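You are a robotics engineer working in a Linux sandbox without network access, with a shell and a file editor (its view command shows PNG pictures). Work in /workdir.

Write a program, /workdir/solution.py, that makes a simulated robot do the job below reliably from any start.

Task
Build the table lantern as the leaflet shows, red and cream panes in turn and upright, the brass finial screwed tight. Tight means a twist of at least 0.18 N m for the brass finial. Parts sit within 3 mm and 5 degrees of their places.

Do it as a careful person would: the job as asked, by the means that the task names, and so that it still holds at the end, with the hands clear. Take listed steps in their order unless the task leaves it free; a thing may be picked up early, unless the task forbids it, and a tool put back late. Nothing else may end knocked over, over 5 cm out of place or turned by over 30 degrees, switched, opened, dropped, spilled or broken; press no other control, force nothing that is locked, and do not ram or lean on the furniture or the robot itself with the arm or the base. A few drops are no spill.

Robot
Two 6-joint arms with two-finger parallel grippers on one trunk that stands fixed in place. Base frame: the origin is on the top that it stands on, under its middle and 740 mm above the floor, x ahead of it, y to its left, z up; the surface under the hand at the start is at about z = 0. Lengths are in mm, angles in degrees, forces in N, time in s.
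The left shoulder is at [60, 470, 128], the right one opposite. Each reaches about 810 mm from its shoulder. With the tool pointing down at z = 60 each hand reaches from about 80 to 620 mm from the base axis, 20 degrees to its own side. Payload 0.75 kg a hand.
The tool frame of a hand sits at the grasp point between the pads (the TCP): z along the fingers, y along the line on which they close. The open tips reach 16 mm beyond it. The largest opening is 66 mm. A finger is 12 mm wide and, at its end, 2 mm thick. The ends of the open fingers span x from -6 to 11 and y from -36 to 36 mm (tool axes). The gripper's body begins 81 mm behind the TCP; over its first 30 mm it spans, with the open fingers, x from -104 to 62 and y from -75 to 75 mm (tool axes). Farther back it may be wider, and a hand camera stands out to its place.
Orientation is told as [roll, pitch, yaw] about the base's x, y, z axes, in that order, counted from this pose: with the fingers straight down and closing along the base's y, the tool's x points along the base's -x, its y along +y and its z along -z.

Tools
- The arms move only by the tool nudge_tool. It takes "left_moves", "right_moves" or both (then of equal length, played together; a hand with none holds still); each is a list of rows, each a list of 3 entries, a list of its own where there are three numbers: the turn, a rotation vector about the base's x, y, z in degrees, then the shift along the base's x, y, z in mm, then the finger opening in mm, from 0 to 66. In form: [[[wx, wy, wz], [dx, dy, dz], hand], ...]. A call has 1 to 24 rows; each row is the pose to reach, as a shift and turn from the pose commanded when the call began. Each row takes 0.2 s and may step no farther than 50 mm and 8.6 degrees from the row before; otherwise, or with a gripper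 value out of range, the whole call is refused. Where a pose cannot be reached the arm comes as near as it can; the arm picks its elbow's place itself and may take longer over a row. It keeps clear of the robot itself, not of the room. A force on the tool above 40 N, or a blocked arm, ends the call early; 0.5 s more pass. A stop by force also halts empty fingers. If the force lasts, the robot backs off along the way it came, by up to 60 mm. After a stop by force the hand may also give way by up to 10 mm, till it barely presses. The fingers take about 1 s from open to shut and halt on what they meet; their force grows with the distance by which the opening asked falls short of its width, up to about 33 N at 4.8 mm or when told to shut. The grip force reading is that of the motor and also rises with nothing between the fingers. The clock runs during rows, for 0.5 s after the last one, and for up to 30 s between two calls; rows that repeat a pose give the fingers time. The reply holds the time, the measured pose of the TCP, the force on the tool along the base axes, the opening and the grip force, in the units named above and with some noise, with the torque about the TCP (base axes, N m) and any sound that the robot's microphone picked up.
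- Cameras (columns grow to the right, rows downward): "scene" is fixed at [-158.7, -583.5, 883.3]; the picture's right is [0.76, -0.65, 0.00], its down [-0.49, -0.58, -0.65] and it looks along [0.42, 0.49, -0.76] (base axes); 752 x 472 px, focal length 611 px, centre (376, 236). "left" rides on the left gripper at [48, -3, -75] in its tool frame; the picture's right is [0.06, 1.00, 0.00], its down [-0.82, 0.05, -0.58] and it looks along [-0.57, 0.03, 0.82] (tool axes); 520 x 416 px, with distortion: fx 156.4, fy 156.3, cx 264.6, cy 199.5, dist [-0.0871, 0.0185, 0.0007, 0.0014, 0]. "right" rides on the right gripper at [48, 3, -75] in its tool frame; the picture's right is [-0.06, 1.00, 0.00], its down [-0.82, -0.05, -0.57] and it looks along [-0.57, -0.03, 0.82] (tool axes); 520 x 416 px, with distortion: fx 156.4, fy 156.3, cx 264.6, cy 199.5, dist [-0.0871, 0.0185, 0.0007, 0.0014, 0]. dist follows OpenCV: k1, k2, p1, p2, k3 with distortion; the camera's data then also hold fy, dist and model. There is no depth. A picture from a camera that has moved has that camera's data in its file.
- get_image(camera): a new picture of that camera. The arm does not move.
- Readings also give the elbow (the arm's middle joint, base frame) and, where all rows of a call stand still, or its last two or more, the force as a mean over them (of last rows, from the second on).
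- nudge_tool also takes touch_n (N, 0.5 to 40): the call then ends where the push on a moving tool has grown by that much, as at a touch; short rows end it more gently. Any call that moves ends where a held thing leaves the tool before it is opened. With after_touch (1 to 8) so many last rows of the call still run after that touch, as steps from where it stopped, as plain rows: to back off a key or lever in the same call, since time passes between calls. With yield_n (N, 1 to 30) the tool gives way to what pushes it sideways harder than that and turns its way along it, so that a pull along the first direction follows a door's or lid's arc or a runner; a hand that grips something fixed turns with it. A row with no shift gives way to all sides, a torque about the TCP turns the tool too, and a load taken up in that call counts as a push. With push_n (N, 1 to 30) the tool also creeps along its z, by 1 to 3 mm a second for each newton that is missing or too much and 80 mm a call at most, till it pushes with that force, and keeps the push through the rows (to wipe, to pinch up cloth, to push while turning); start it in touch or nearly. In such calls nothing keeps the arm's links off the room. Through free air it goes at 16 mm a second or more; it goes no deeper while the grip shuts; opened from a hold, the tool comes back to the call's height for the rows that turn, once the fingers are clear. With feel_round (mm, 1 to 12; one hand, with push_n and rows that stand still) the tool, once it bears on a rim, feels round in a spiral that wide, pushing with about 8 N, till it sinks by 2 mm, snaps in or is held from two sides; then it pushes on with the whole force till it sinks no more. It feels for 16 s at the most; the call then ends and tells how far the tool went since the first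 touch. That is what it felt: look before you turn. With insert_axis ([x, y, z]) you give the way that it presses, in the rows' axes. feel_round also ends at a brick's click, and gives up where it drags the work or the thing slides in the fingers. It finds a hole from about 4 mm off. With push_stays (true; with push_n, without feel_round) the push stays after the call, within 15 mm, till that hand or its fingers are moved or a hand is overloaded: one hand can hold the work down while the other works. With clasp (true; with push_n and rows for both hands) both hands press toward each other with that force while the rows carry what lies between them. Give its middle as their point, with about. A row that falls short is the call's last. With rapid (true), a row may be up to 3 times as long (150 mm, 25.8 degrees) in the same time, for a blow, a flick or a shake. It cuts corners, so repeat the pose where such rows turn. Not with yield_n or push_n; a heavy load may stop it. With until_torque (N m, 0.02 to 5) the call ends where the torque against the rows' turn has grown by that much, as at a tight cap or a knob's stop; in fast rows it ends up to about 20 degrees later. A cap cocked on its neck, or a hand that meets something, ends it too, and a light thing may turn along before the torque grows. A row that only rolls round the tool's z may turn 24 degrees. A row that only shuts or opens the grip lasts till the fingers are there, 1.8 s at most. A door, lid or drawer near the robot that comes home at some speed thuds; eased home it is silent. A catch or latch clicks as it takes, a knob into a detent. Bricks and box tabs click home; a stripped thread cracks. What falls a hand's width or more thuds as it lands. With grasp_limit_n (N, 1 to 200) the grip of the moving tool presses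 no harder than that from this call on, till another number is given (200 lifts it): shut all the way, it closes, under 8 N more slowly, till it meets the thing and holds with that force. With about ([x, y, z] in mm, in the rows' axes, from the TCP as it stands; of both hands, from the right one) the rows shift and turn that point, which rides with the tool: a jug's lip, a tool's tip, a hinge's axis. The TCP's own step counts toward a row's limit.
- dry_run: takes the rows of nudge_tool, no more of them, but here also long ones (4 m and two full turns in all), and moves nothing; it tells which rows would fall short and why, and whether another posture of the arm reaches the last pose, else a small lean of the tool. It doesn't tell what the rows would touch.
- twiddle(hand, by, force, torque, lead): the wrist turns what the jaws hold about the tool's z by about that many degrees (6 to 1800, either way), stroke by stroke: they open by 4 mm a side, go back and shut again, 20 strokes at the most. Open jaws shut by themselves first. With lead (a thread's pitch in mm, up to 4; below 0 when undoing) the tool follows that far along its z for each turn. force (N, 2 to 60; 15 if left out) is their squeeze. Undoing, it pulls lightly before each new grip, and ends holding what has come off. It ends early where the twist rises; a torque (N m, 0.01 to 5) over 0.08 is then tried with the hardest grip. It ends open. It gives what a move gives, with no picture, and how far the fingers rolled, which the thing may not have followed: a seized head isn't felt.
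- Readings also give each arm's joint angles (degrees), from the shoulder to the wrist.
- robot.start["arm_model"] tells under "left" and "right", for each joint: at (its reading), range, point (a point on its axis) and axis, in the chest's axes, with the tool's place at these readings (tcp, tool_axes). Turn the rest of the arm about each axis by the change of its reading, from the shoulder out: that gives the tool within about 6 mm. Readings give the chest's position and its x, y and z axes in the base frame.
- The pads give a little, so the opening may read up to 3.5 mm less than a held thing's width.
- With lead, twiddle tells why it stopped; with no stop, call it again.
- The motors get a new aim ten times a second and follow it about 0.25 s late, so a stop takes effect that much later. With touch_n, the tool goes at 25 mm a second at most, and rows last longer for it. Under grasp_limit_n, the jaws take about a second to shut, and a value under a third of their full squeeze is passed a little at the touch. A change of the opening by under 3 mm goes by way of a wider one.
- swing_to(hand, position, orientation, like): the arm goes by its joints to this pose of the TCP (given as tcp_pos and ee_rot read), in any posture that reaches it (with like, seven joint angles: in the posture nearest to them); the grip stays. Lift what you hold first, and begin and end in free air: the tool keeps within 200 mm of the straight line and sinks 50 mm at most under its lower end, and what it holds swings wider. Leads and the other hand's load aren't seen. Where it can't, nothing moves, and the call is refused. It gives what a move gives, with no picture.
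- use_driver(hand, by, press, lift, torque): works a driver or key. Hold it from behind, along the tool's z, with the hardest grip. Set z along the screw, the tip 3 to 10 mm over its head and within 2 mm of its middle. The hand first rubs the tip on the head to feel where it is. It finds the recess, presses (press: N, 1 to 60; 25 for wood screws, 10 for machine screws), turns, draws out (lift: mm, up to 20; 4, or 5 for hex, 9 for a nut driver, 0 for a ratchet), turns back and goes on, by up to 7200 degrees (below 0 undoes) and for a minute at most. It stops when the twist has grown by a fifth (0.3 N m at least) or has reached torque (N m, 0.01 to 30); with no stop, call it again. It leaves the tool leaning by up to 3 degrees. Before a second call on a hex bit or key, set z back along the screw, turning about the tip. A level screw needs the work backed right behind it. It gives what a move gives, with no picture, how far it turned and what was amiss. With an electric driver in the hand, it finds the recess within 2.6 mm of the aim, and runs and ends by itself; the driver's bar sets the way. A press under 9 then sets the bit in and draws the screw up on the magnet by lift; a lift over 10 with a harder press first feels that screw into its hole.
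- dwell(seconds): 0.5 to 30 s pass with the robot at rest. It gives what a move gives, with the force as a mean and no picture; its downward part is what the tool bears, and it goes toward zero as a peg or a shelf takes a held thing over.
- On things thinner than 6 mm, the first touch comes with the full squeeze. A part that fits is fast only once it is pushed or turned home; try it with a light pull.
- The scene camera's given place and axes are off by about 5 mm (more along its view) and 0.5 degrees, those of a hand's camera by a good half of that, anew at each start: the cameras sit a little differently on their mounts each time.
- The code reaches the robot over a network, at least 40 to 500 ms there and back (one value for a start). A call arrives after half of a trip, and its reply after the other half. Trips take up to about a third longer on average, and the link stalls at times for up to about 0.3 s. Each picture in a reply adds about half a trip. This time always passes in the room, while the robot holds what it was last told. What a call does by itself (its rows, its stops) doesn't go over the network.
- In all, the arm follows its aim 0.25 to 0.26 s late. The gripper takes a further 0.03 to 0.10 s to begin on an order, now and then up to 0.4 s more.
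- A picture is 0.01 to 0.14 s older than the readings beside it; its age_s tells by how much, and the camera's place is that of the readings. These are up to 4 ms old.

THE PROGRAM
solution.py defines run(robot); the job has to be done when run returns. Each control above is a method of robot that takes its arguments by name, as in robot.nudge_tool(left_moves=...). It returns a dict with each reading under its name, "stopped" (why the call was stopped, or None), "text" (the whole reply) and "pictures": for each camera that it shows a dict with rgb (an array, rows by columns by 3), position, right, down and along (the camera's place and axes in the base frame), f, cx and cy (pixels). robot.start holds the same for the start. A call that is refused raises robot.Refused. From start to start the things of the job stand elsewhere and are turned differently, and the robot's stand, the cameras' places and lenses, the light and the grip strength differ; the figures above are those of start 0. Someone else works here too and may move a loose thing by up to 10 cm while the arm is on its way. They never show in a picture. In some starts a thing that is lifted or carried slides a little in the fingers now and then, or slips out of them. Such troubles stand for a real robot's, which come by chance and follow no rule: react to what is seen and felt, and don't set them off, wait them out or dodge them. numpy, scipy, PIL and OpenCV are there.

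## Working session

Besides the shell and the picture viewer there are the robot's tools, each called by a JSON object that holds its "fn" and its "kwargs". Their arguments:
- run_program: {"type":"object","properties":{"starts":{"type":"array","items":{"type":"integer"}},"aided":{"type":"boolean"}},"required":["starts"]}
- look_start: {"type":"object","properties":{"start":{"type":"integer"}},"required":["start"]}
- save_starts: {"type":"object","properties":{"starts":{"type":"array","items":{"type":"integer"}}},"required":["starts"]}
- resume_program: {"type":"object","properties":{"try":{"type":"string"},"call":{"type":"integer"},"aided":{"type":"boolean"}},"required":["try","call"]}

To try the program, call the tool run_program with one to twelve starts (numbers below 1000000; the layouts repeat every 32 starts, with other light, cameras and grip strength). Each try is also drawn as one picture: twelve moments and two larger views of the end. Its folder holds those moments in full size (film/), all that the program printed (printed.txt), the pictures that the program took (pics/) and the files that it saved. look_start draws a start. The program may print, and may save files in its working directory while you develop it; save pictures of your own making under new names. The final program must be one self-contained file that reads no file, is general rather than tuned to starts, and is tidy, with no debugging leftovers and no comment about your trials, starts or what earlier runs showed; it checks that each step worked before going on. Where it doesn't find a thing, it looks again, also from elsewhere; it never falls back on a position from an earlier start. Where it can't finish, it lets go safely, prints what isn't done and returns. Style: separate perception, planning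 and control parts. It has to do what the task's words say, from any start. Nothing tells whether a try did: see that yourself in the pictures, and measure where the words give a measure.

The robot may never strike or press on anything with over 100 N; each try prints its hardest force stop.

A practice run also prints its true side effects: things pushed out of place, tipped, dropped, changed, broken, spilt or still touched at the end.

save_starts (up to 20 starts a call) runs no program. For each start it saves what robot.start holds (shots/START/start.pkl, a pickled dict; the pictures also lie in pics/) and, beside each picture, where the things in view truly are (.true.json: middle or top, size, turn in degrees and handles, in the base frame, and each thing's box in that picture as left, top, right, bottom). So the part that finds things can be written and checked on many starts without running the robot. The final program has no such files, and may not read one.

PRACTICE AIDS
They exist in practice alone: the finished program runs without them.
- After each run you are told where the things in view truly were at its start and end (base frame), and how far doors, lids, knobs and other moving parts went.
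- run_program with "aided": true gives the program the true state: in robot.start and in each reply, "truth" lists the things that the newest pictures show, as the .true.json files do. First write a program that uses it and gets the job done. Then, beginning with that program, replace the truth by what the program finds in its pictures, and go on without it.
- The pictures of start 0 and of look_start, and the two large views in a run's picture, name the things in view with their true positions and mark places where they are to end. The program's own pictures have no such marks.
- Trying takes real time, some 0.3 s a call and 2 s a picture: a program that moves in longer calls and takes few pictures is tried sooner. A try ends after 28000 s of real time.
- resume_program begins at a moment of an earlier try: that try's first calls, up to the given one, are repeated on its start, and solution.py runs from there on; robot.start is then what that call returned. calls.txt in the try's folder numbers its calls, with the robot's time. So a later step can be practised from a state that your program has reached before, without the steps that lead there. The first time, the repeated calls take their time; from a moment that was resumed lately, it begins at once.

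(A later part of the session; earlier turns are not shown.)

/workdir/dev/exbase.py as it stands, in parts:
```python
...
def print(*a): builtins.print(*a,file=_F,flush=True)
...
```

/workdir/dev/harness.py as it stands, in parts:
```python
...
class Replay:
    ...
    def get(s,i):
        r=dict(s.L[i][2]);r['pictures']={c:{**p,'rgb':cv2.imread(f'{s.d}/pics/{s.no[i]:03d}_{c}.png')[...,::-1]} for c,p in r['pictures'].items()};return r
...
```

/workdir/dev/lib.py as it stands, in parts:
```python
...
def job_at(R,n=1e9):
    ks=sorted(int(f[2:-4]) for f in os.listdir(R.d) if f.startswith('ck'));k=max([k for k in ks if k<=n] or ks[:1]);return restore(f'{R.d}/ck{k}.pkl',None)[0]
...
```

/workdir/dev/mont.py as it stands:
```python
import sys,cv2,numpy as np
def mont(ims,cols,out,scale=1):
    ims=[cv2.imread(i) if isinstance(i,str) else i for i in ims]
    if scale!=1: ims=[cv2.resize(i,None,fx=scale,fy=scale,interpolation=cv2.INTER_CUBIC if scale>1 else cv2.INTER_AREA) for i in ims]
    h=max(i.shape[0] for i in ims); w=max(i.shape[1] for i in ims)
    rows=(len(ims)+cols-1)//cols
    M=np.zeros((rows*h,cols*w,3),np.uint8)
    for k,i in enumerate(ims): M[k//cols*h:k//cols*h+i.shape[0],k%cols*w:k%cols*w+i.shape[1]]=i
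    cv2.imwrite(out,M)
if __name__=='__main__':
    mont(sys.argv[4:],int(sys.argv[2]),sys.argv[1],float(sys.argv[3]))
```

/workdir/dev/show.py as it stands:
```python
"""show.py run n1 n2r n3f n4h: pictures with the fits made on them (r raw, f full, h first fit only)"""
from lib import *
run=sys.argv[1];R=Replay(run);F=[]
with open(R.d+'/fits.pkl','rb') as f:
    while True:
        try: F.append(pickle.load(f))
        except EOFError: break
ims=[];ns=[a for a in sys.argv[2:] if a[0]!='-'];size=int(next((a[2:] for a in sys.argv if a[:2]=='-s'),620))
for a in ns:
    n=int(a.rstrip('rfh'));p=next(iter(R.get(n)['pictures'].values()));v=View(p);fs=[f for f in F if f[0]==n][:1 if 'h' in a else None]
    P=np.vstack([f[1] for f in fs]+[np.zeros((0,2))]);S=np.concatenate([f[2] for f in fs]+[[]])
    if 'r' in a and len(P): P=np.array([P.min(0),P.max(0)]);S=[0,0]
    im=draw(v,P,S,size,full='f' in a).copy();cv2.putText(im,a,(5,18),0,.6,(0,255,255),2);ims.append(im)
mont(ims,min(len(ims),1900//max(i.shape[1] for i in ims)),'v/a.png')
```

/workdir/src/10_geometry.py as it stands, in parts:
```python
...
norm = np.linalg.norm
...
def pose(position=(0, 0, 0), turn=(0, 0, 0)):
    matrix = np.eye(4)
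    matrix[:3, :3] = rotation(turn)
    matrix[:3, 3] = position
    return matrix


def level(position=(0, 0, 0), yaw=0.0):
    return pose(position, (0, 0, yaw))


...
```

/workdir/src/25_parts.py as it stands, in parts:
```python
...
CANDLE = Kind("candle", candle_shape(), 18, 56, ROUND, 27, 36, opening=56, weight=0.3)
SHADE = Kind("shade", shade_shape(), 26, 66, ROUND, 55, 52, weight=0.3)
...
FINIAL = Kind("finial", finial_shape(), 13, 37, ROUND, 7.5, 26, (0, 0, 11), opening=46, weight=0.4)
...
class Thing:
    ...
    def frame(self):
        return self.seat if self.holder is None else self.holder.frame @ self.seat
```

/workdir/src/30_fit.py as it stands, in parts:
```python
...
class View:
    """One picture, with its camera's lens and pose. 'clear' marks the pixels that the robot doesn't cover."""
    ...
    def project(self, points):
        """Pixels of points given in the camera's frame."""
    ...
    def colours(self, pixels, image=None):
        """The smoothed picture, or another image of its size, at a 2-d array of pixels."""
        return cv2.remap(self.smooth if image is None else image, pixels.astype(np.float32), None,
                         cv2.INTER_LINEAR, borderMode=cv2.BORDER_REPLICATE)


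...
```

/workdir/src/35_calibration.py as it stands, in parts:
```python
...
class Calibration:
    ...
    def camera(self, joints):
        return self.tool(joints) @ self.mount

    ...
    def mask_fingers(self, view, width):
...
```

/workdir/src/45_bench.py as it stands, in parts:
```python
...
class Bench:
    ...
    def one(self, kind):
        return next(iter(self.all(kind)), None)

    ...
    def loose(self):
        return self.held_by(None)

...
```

```bash
cd /workdir; cat > dev/big.py <<'E'
import sys,re,numpy as np
for run in sys.argv[1:]:
    print(run)
    for l in open(f'/workdir/runs/{run}/out.txt'):
        if ' held ' in l and '[' in l:
            v=np.array(re.findall(r'\[([^\]]*)\]',l)[-1].split(),float)
            if abs(v).max()>1.5: print(' ',l.strip())
E
python dev/big.py 015_start20 015_start12; awk '{n=substr($1,2)+0} n>=379 && n<=425' runs/015_start20/out.txt | grep -v -e track -e own| cut -c1-150 | head -50
```

```text
015_start20
  #57 t118 held base [0.29 0.78 0.78 0.78] 226 [-0.05 -0.69 -4.37  0.01 -0.2   1.03]
  #59 t122 held base [0.68 0.75 0.75 0.75] 228 [ 0.23 -2.18 -0.64 -0.44 -0.01  0.5 ]
  #279 t498 held pane [0.24 0.37 0.51 0.53] 37 [ 0.07 -8.98  0.76 -0.02  0.28 -0.22]
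  #288 t513 held pane [0.31 0.36 0.55 0.52] 32 [ 0.16 -9.09  0.38 -0.03 -0.   -6.17]
  #368 t645 held pane [0.41 0.41 0.52 0.53] 28 [ 0.25 -8.51 -0.81  0.24 -0.42 14.87]
  #370 t649 held pane [0.3  0.36 0.63 0.64] 36 [ 0.04  5.61  1.05 -0.25  0.42  6.09]
  #381 t666 held pane [0.37 0.44 0.65 0.63] 38 [ 0.38 -5.79 -0.97 -0.22 -0.28  2.91]
  #427 t746 held pane [0.4  0.4  0.59 0.35] 29 [ 0.47 -8.68 -0.5   0.14 -0.2   3.08]
015_start12
  #336 t588 held pane [0.58 0.59 0.74 0.77] 35 [ -0.14 -10.05   0.1   -0.26  -0.01   2.62]
  #338 t592 held pane [0.61 0.62 0.73 0.75] 26 [ 0.04 -2.78 -0.04  0.63 -0.02  6.16]
  #415 t717 held pane [0.29 0.31 0.34 0.47] 19 [-0.06 -5.79  0.72 -0.03 -0.04 -5.8 ]
  #425 t734 held pane [0.39 0.42 0.51 0.5 ] 20 [-0.05 -0.16  0.56  0.29 -0.01  6.06]
#379 t664 GRASP pane [-0.09  0.41 -0.3   0.61  0.17  1.06] width 3.9
#380 t666 LIFT pane right [-0.12  0.07  0.1  -0.17 -0.08 -0.1 ] [ 0.03 -0.07  0.06 -0.02 -0.13 -0.05] [ 0.   -4.81 -5.33 -0.5  -0.34  0.  ]
#381 t666 held pane [0.37 0.44 0.65 0.63] 38 [ 0.38 -5.79 -0.97 -0.22 -0.28  2.91]
#383 t673 went right [241.3   19.25 147.85] [-0.18 -0.02  0.13 -0.47  0.12 -1.19]
#384 t673 held pane [0.48 0.51 0.54 0.56] 38 [ 0.02 -0.01 -0.   -0.02 -0.01 -0.03]
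#386 t677 held pane [0.38 0.55 0.53 0.52] 33 [-0.58 -0.13  0.82 -0.05  0.12 -0.13]
#386 t677   settle [ 1.21 -1.12  0.69  5.66  2.5 ] -0.39
#387 t679   settle [ 0.22 -0.65  0.47  5.01  0.52] 2.5
#388 t681   settle [ 0.13 -0.52  0.39  4.37 -0.36] 0.9
#389 t683   settle [ 0.19 -0.4   0.3   4.84  0.26] 0.49
#390 t684   settle [ 0.16 -0.39  0.3   4.42 -0.79] 0.8
#391 t686   settle [ 0.11 -0.36  0.3   4.48 -0.48] 1.29
#392 t688   settle [ 0.18 -0.39  0.1   4.42  0.02] 0.69
#395 t692 held pane [0.51 0.56 0.55 0.55] 32 [-0.2  -0.02  0.4  -0.23 -0.02 -0.23]
#395 t692 TAP pane [0. 0.] [-3.6  1.4 16.4] [-6.22 -0.26 12.79] [-0.69  1.05 -1.   -6.64 -1.34 12.99]
#395 t692   TRUE [258.0, 20.0, 78.0] [24.0, 133.0] tilt 6 yaw -51.0 mine [251.55  27.17  75.36] -51.3
#396 t694   settle [ 0.7  -1.12  1.1   8.73  0.34] 1.61
#397 t696   settle [ 0.19 -0.57  0.15  6.16 -0.79] 2.2
#398 t698   settle [ 0.07 -0.55  0.25  6.03 -0.61] 2.01
#399 t700   settle [ 0.19 -0.49  0.27  5.71 -0.69] -0.39
#400 t702   settle [ 0.27 -0.58  0.26  5.78 -0.25] -0.59
#401 t703   settle [ 0.17 -0.48  0.17  5.49 -0.32] -0.2
#402 t705   settle [ 0.1  -0.54  0.17  5.   -0.85] -0.29
#405 t709 held pane [0.57 0.64 0.64 0.64] 32 [-0.06  0.21  0.07 -0.94 -0.12 -0.57]
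#405 t709 TAP pane [ 0.75 -0.94] [-3.96  0.04 16.39] [-6.42 -1.22 13.08] [-0.79  0.68 -0.39 -6.84 -1.27 13.56]
#405 t709   TRUE [258.0, 19.0, 78.0] [24.0, 132.0] tilt 6 yaw -51.0 mine [251.39  27.08  76.03] -51.04
#406 t712   settle [ 0.74 -0.84  0.63  7.49  1.91] 2.16
#407 t713   settle [ 0.17 -0.5   0.18  5.86  0.09] 2.06
#408 t715   settle [ 0.14 -0.41  0.2   4.97 -0.68] -0.14
#409 t717   settle [ 0.17 -0.42  0.3   5.   -0.72] -0.44
#410 t719   settle [ 0.14 -0.41  0.2   5.17 -0.68] -0.14
#411 t721   settle [ 0.16 -0.41  0.1   5.18 -0.74] -0.34
#412 t723   settle [ 0.18 -0.42  0.1   5.2  -0.61] -0.54
#415 t726 held pane [0.54 0.57 0.52 0.54] 34 [ 0.03  0.01 -0.06  0.03 -0.03  0.  ]
#415 t726 TAP pane [-0.75  0.94] [-5.95  2.25 16.54] [-8.51  2.42 13.22] [-0.23  0.78  0.01 -8.62  1.75 13.08]
#415 t726   TRUE [257.0, 23.0, 78.0] [24.0, 132.0] tilt 5 yaw -51.0 mine [250.26  29.6   75.74] -50.75
#416 t729   settle [ 0.35 -0.93 -0.01 10.86 -1.11] 0.87
#417 t731   settle [-0.13 -0.64 -0.26  8.22 -2.66] -0.12
#418 t732   settle [ 0.01 -0.67 -0.07  8.08 -2.69] -0.23
#419 t734   settle [-0.19 -0.56 -0.46  7.97 -2.56] -0.13
#420 t736   settle [-0.14 -0.52 -0.45  7.39 -2.69] -1.12
#421 t738   settle [-0.28 -0.4  -0.24  5.99 -3.41] -0.32
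#422 t740   settle [-0.16 -0.42 -0.55  6.32 -2.1 ] -0.13
#425 t744 held pane [0.43 0.55 0.46 0.43] 25 [ 0.29  0.19 -0.45  0.04 -0.23  0.28]
#425 t744 TAP pane [0.94 0.75] [-4.1   4.07 16.64] [-5.55  4.24 10.63] [-0.21  0.18  0.01 -3.68  3.2   9.93]
#425 t744   TRUE [260.0, 26.0, 75.0] [22.0, 128.0] tilt 3 yaw -51.0 mine [254.33  31.36  73.28] -50.07
```

```bash
cd /workdir; ls runs/015_start20/ck*; grep -E "CHECKPOINT" runs/015_start20/out.txt | tail -2; awk '{n=substr($1,2)+0} n>=460' runs/015_start20/out.txt | grep -v -e settle -e went | cut -c1-150 | head -60
```

```text
runs/015_start20/ck126.pkl
runs/015_start20/ck149.pkl
runs/015_start20/ck169.pkl
runs/015_start20/ck196.pkl
runs/015_start20/ck216.pkl
runs/015_start20/ck243.pkl
runs/015_start20/ck264.pkl
runs/015_start20/ck304.pkl
runs/015_start20/ck328.pkl
runs/015_start20/ck352.pkl
runs/015_start20/ck374.pkl
runs/015_start20/ck431.pkl
runs/015_start20/ck461.pkl
runs/015_start20/ck484.pkl
runs/015_start20/ck49.pkl
runs/015_start20/ck510.pkl
runs/015_start20/ck65.pkl
runs/015_start20/ck90.pkl
#484 t840 CHECKPOINT 16
#510 t887 CHECKPOINT 17
#461 t800 track base 0.48 671 [-0.03  0.08 -0.21  0.02 -0.11 -0.1 ]
#461 t800   own pane 0.39 49 [-0.3   0.3   0.    0.05 -0.21  0.03]
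#461 t800 LEFT pane [ 0.34 -0.25  0.   -0.08  0.2   0.03]
#461 t800   TRUE [204.0, 47.0, 62.0] [10.0, 114.0] tilt 0 yaw -171.0 mine [200.15  49.47  62.55] -170.4
#461 t800 CHECKPOINT 15
#461 t800 ADD crown frame [397. 296.] [210.46 -10.23] left 0.79 0.0
#465 t812 track crown frame 0.68 165 [-0.09  0.07 -0.58 -4.    3.26 -0.39]
#467 t815 track crown frame 0.71 141 [ 0.16  0.04 -0.09  0.22  0.04  0.09]
#468 t817 GRASP crown frame [-0.07  0.12  0.05 -0.61 -0.25  0.02] width 15.1
#469 t820 LIFT crown frame left [-0.01 -0.    0.11 -0.51  0.38 -0.22] [ 0.02  0.09 -0.18 -0.01  0.09 -0.08] [ 0.   -6.65 -4.68  0.22 -0.07  0.  ]
#470 t820 held crown frame [0.66 0.66 0.66 0.66] 103 [ 0.04  0.13  0.    0.09 -0.04  0.09]
#473 t826 held crown frame [0.73 0.74 0.74 0.74] 103 [ 0.02 -0.01  0.01 -0.01  0.    0.04]
#473 t826 track base 0.0 0 [-0.05  0.12  0.    0.    0.   -0.48]
#473 t826 ANCHOR UNSEEN
#475 t828 held crown frame [0.75 0.76 0.76 0.76] 103 [ 0.03  0.06 -0.06 -0.04 -0.    0.01]
#475 t828 track base 0.0 0 [-0.05  0.12  0.    0.    0.   -0.48]
#475 t828 ANCHOR UNSEEN
#478 t833 held crown frame [0.76 0.78 0.78 0.77] 103 [ 0.    0.01  0.04 -0.01  0.01  0.01]
#478 t833 track base 0.0 0 [-0.05  0.12  0.    0.    0.   -0.48]
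#478 t833 ANCHOR UNSEEN
#478 t833 TAP crown frame [0. 0.] [-0.19 -0.38 13.06] [-0.37  0.21  4.68] [ 0.85  0.26 -0.1  -0.24  0.35  4.92]
#478 t833   TRUE [214.0, -15.0, 149.0] [119.0, 179.0] tilt 1 yaw -170.0 mine [210.29 -10.34 148.9 ] -170.5
#480 t835 held crown frame [0.77 0.8  0.8  0.79] 103 [ 0.07  0.42  0.15  0.17 -0.03 -0.11]
#480 t835 track base 0.0 0 [-0.05  0.12  0.    0.    0.   -0.48]
#480 t835 ANCHOR UNSEEN
#480 t835 SEATED crown frame [-0.08 -0.24 -0.09  0.26  0.56  0.27]
#480 t835   TRUE [214.0, -14.0, 144.0] [115.0, 173.0] tilt 0 yaw -170.0 mine [210.54  -9.66 144.26] -170.49
#484 t840 track base 0.79 164 [ 0.01  0.17 -0.5   0.25  1.38  0.02]
#484 t840   own crown frame 0.79 164 [-0.12 -0.08 -0.01 -0.   -0.    0.04]
#484 t840 LEFT crown frame [ 0.11  0.1  -0.01  0.    0.    0.04]
#484 t840   TRUE [214.0, -13.0, 144.0] [115.0, 173.0] tilt 0 yaw -171.0 mine [211.14  -8.97 144.04] -170.91
#484 t840 CHECKPOINT 16
#484 t840 ADD roof [ 466. -202.] [211.06  -8.89] right 1.08 0.0
#488 t852 track roof 0.6 178 [-0.01 -0.04  0.91 -0.63  4.23  0.35]
#490 t855 track roof 0.6 165 [ 0.04 -0.05  0.17 -0.23 -0.1  -0.02]
#493 t861 GRASP roof [ 0.17 -0.45 -0.05 -0.5  -0.33 -0.45] width 28.6
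#494 t863 LIFT roof right [ 0.04 -0.14 -0.01  0.82  0.31  1.4 ] [-0.01 -0.    0.28 -0.04 -0.14  0.01] [ 0.   -8.57 -5.03  0.    0.04  0.  ]
#495 t863 held roof [0.54 0.58 0.58 0.57] 141 [ 0.31 -0.11 -0.34 -0.22 -0.09  0.3 ]
#498 t870 held roof [0.51 0.55 0.55 0.51] 141 [ 0.1   0.34  0.29 -0.27  0.23  0.26]
#498 t870 track base 0.0 0 [-0.07 -0.05 -0.    0.    0.   -0.5 ]
#498 t870 ANCHOR UNSEEN
#500 t874 held roof [0.56 0.56 0.56 0.55] 141 [-0.01  0.01  0.04  0.03  0.01  0.07]
#500 t874 track base 0.0 0 [-0.07 -0.05 -0.    0.    0.   -0.5 ]
#500 t874 ANCHOR UNSEEN
#504 t880 held roof [0.57 0.57 0.57 0.57] 141 [ 0.   -0.    0.    0.02  0.    0.03]
#504 t880 track base 0.04 2 [-0.07 -0.05 -0.    0.    0.   -0.5 ]
#504 t880 ANCHOR UNSEEN
#504 t880 TAP roof [0. 0.] [-0.18  0.28  9.34] [-0.81 -0.41  5.08] [-0.58  0.39  0.02 -0.61 -0.03  4.9 ]
#504 t880   TRUE [214.0, -11.0, 146.0] [124.0, 169.0] tilt 1 yaw -111.0 mine [210.67  -8.78 146.44] -110.89
#506 t882 held roof [0.55 0.57 0.57 0.57] 142 [ 0.05  0.36 -0.19  0.14 -0.02 -0.1 ]
#506 t882 track base 0.07 6 [-0.08 -0.05  0.    2.47 -3.85 -0.5 ]
#506 t882 ANCHOR UNSEEN
#506 t882 SEATED roof [ 0.13  0.05  0.19 -0.16  0.54  0.54]
#506 t882   TRUE [215.0, -11.0, 142.0] [120.0, 164.0] tilt 0 yaw -111.0 mine [211.    -8.46 142.09] -110.72
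#510 t887 track base 0.58 183 [-0.12 -0.04  0.28  0.5  -0.77  0.02]
#510 t887   own roof 0.6 177 [ 0.05 -0.06  0.    0.   -0.01  0.05]
#510 t887 LEFT roof [-0.07 -0.02  0.   -0.01 -0.    0.05]
#510 t887   TRUE [215.0, -12.0, 141.0] [120.0, 163.0] tilt 0 yaw -111.0 mine [211.51  -9.41 141.62] -110.62
#510 t887 CHECKPOINT 17
#510 t887 Traceback (most recent call last):
```

```bash
cd /workdir; python dev/show.py 015_start20 473f 478f 484f 498f 504f 510f -s620
```

```text
(no output)
```

View /workdir/v/a.png

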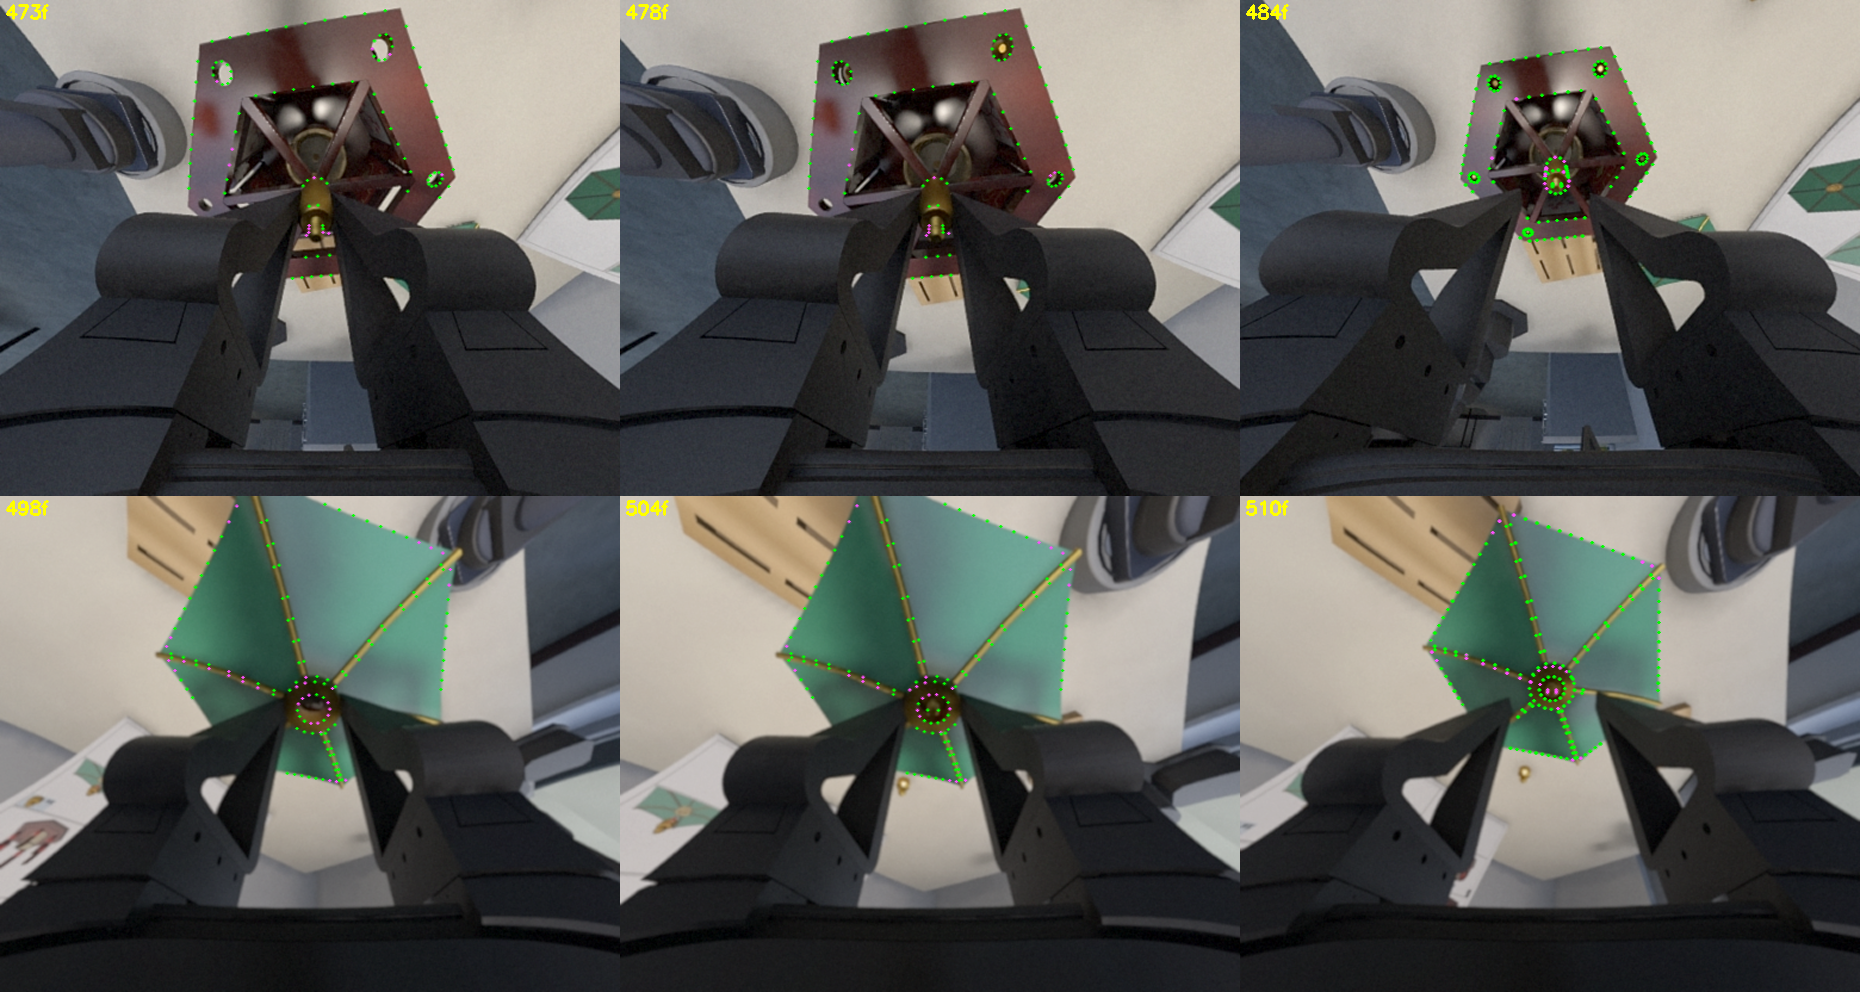

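```bash
cd /workdir; cat >> dev/lib.py <<'E'
def survey(run,cal=True):
    R=Replay(run);job=job_at(R,0);V=[]
    for a in job.arms:
        if not cal: a.calibration.errors[:]=0
    for n,h,q in pickle.load(open(R.d+'/survey.pkl','rb')):
        a=job.arms[h=='right'];v=View(R.get(n)['pictures'][h]);a.calibration.mask_fingers(v,66);v.pose=a.calibration.camera(q);v.n=n;V.append(v)
    n=max(i for i,l in enumerate(R.L[:80]) if 'scene' in l[2]['pictures'])
    return job,V,View(R.get(n)['pictures']['scene'])
E
cat > dev/t.py <<'E'
from lib import *
CELL=2.5
G=np.stack(np.meshgrid(np.arange(-150,680,CELL),np.arange(-520,660,CELL),[0.]),-1)[:,:,0].astype('f4')
def mosaic(V,z):
    S=0;W=1e-9
    for v in V:
        P=(G+z*Z-v.pose[:3,3]);px=v.project(P@v.pose[:3,:3]);d=norm(P,axis=2)
        feather=np.minimum(cv2.distanceTransform(v.clear.astype('u1'),cv2.DIST_L2,3)/25,1)**2
        w=v.colours(px,feather)*(-P[...,2]/d)**4*(v.focal[0]/d)**2
        c=v.colours(px);s=c[::4,::4][w[::4,::4]>w.max()*.1];b=s.sum(1);white=np.median(s[b>np.median(b)],0)
        S=S+c/white*w[...,None];W=W+w
    return S/W[...,None]
ims=[]
for run in('015_start7','015_start27'):
    job,V,sc=survey(run);t=time.time()
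    for z in(14,38,66,110): ims.append((np.clip(mosaic(V,z)*200,0,255)).astype('u1')[::-1,:,::-1])
    print(time.time()-t)
mont(ims,4,'v/a.png',1.2)
E
python dev/t.py
```

```text
1.3274576663970947
1.1901862621307373
```

View /workdir/v/a.png

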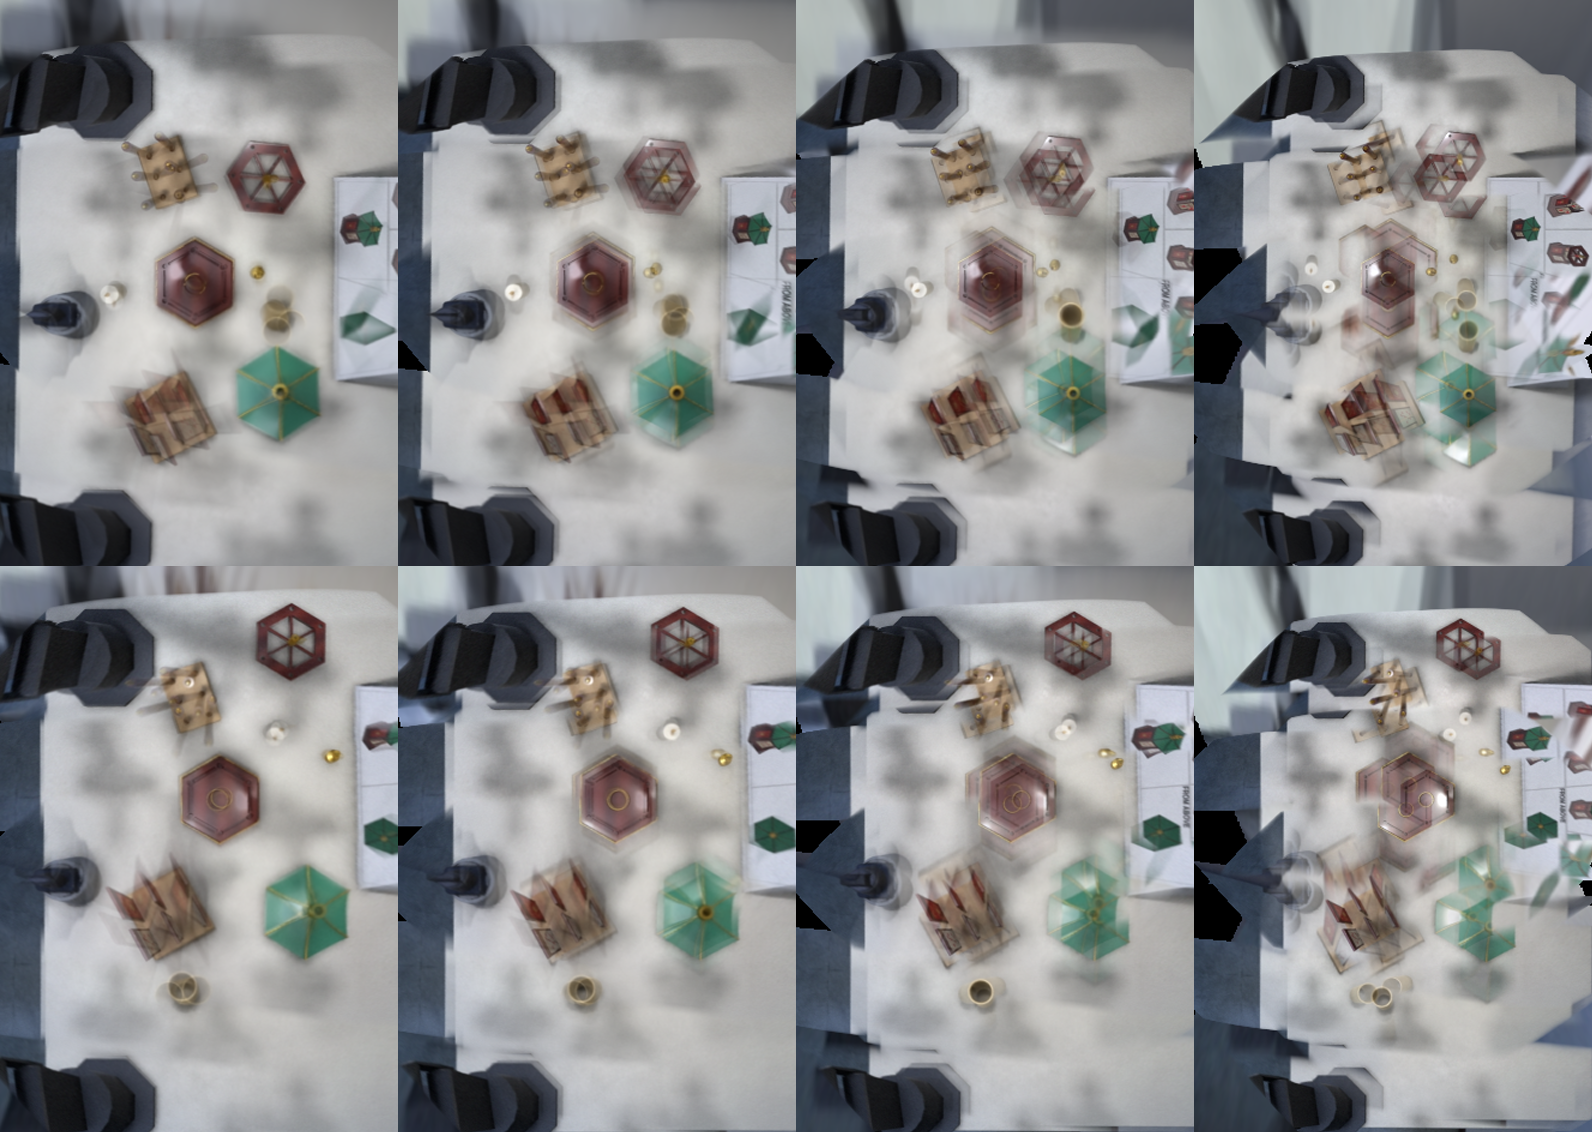

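```bash
cd /workdir; cat > dev/t1.py <<'E'
exec(open('/workdir/dev/t.py').read().split('ims=[]')[0])
FIN={7:(386,92),12:(126,83),20:(406,145),27:(541,261)};T={}
ims=[]
for s in(7,9,12,18,20,27):
    job,V,sc=survey(f'015_start{s}');M={z:mosaic(V,z) for z in(16,38,66)}
    if s in FIN: job.bench.one(FINIAL).seat=level((*FIN[s],0))
    for t in job.bench.loose():
        k=t.kind
        if k is FINIAL and s not in FIN: continue
        m=M[{CANDLE:38,SHADE:66}.get(k,16)];d=norm(G[...,:2]-t.frame[:2,3],axis=2);L=np.log(m+.03);F=np.stack([L.mean(2),L[...,0]-L[...,1],L[...,1]-L[...,2]],-1)
        r=k.radius*(.85 if k.radius<30 else .75)
        T.setdefault(k.name,[]).append(np.r_[F[d<r].mean(0),F[d<r].std(0),F[(d>k.radius+4)&(d<k.radius+14)].mean(0)])
    ims.append((np.clip(M[38]*200,0,255)).astype('u1')[::-1,:,::-1])
for k,v in T.items(): print(k);print(np.array(v)[:,[0,1,2,3,4,5,6,7,8]][:6 if k in('candle','finial') else 3])
mont(ims[1:5],4,'v/a.png',1.2)
E
python dev/t1.py
```

```text
base
[[-0.95  0.35 -0.    0.35  0.12  0.07 -0.03  0.01  0.02]
 [-0.99  0.36 -0.    0.36  0.13  0.06 -0.04  0.01  0.01]
 [-0.72  0.3  -0.01  0.26  0.09  0.07 -0.11  0.01  0.01]]
candle
[[ 0.15  0.02  0.05  0.09  0.03  0.04 -0.15  0.01  0.02]
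 [ 0.18  0.02  0.04  0.08  0.02  0.02 -0.06  0.01  0.02]
 [-0.08  0.03  0.05  0.07  0.02  0.03 -0.32  0.01  0.03]
 [-0.18  0.03  0.05  0.09  0.03  0.04 -0.39  0.01  0.01]
 [-0.02  0.02  0.04  0.14  0.03  0.06 -0.21 -0.    0.  ]
 [ 0.11  0.03  0.05  0.09  0.02  0.04 -0.1   0.01  0.02]]
shade
[[-0.9   0.14  0.31  0.28  0.03  0.05 -0.18  0.02  0.11]
 [-1.45  0.12  0.25  0.34  0.03  0.07 -0.34  0.01  0.03]
 [-0.96  0.08  0.14  0.12  0.03  0.07 -0.26  0.01  0.03]]
crown frame
[[-0.72  0.18  0.05  0.26  0.14  0.13 -0.12  0.01  0.02]
 [-0.52  0.13  0.03  0.28  0.14  0.1  -0.17  0.01  0.01]
 [-0.8   0.19  0.03  0.35  0.18  0.13 -0.12  0.    0.01]]
roof
[[-0.72 -0.42  0.18  0.24  0.19  0.11 -0.14  0.    0.02]
 [-0.78 -0.45  0.21  0.25  0.22  0.13 -0.19  0.    0.01]
 [-0.62 -0.42  0.2   0.22  0.19  0.11 -0.08  0.    0.02]]
finial
[[-0.61  0.17  0.62  0.19  0.03  0.13 -0.03  0.01  0.05]
 [ 0.02 -0.   -0.    0.01  0.    0.   -0.03  0.01  0.03]
 [-0.64  0.15  0.53  0.17  0.05  0.25 -0.22  0.03  0.06]
 [-0.46  0.16  0.67  0.32  0.06  0.17 -0.1   0.02  0.06]]
post rack
[[-0.56  0.16  0.2   0.23  0.05  0.07 -0.14  0.01  0.01]
 [-0.73  0.15  0.2   0.23  0.05  0.08 -0.15  0.01  0.01]
 [-0.54  0.15  0.18  0.32  0.06  0.09 -0.41 -0.   -0.03]]
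pane rack
[[-0.72  0.21  0.16  0.21  0.09  0.04 -0.13  0.01  0.01]
 [-0.77  0.2   0.17  0.24  0.08  0.05 -0.11  0.01  0.02]
 [-0.76  0.2   0.18  0.21  0.08  0.05 -0.05  0.01  0.01]]
```

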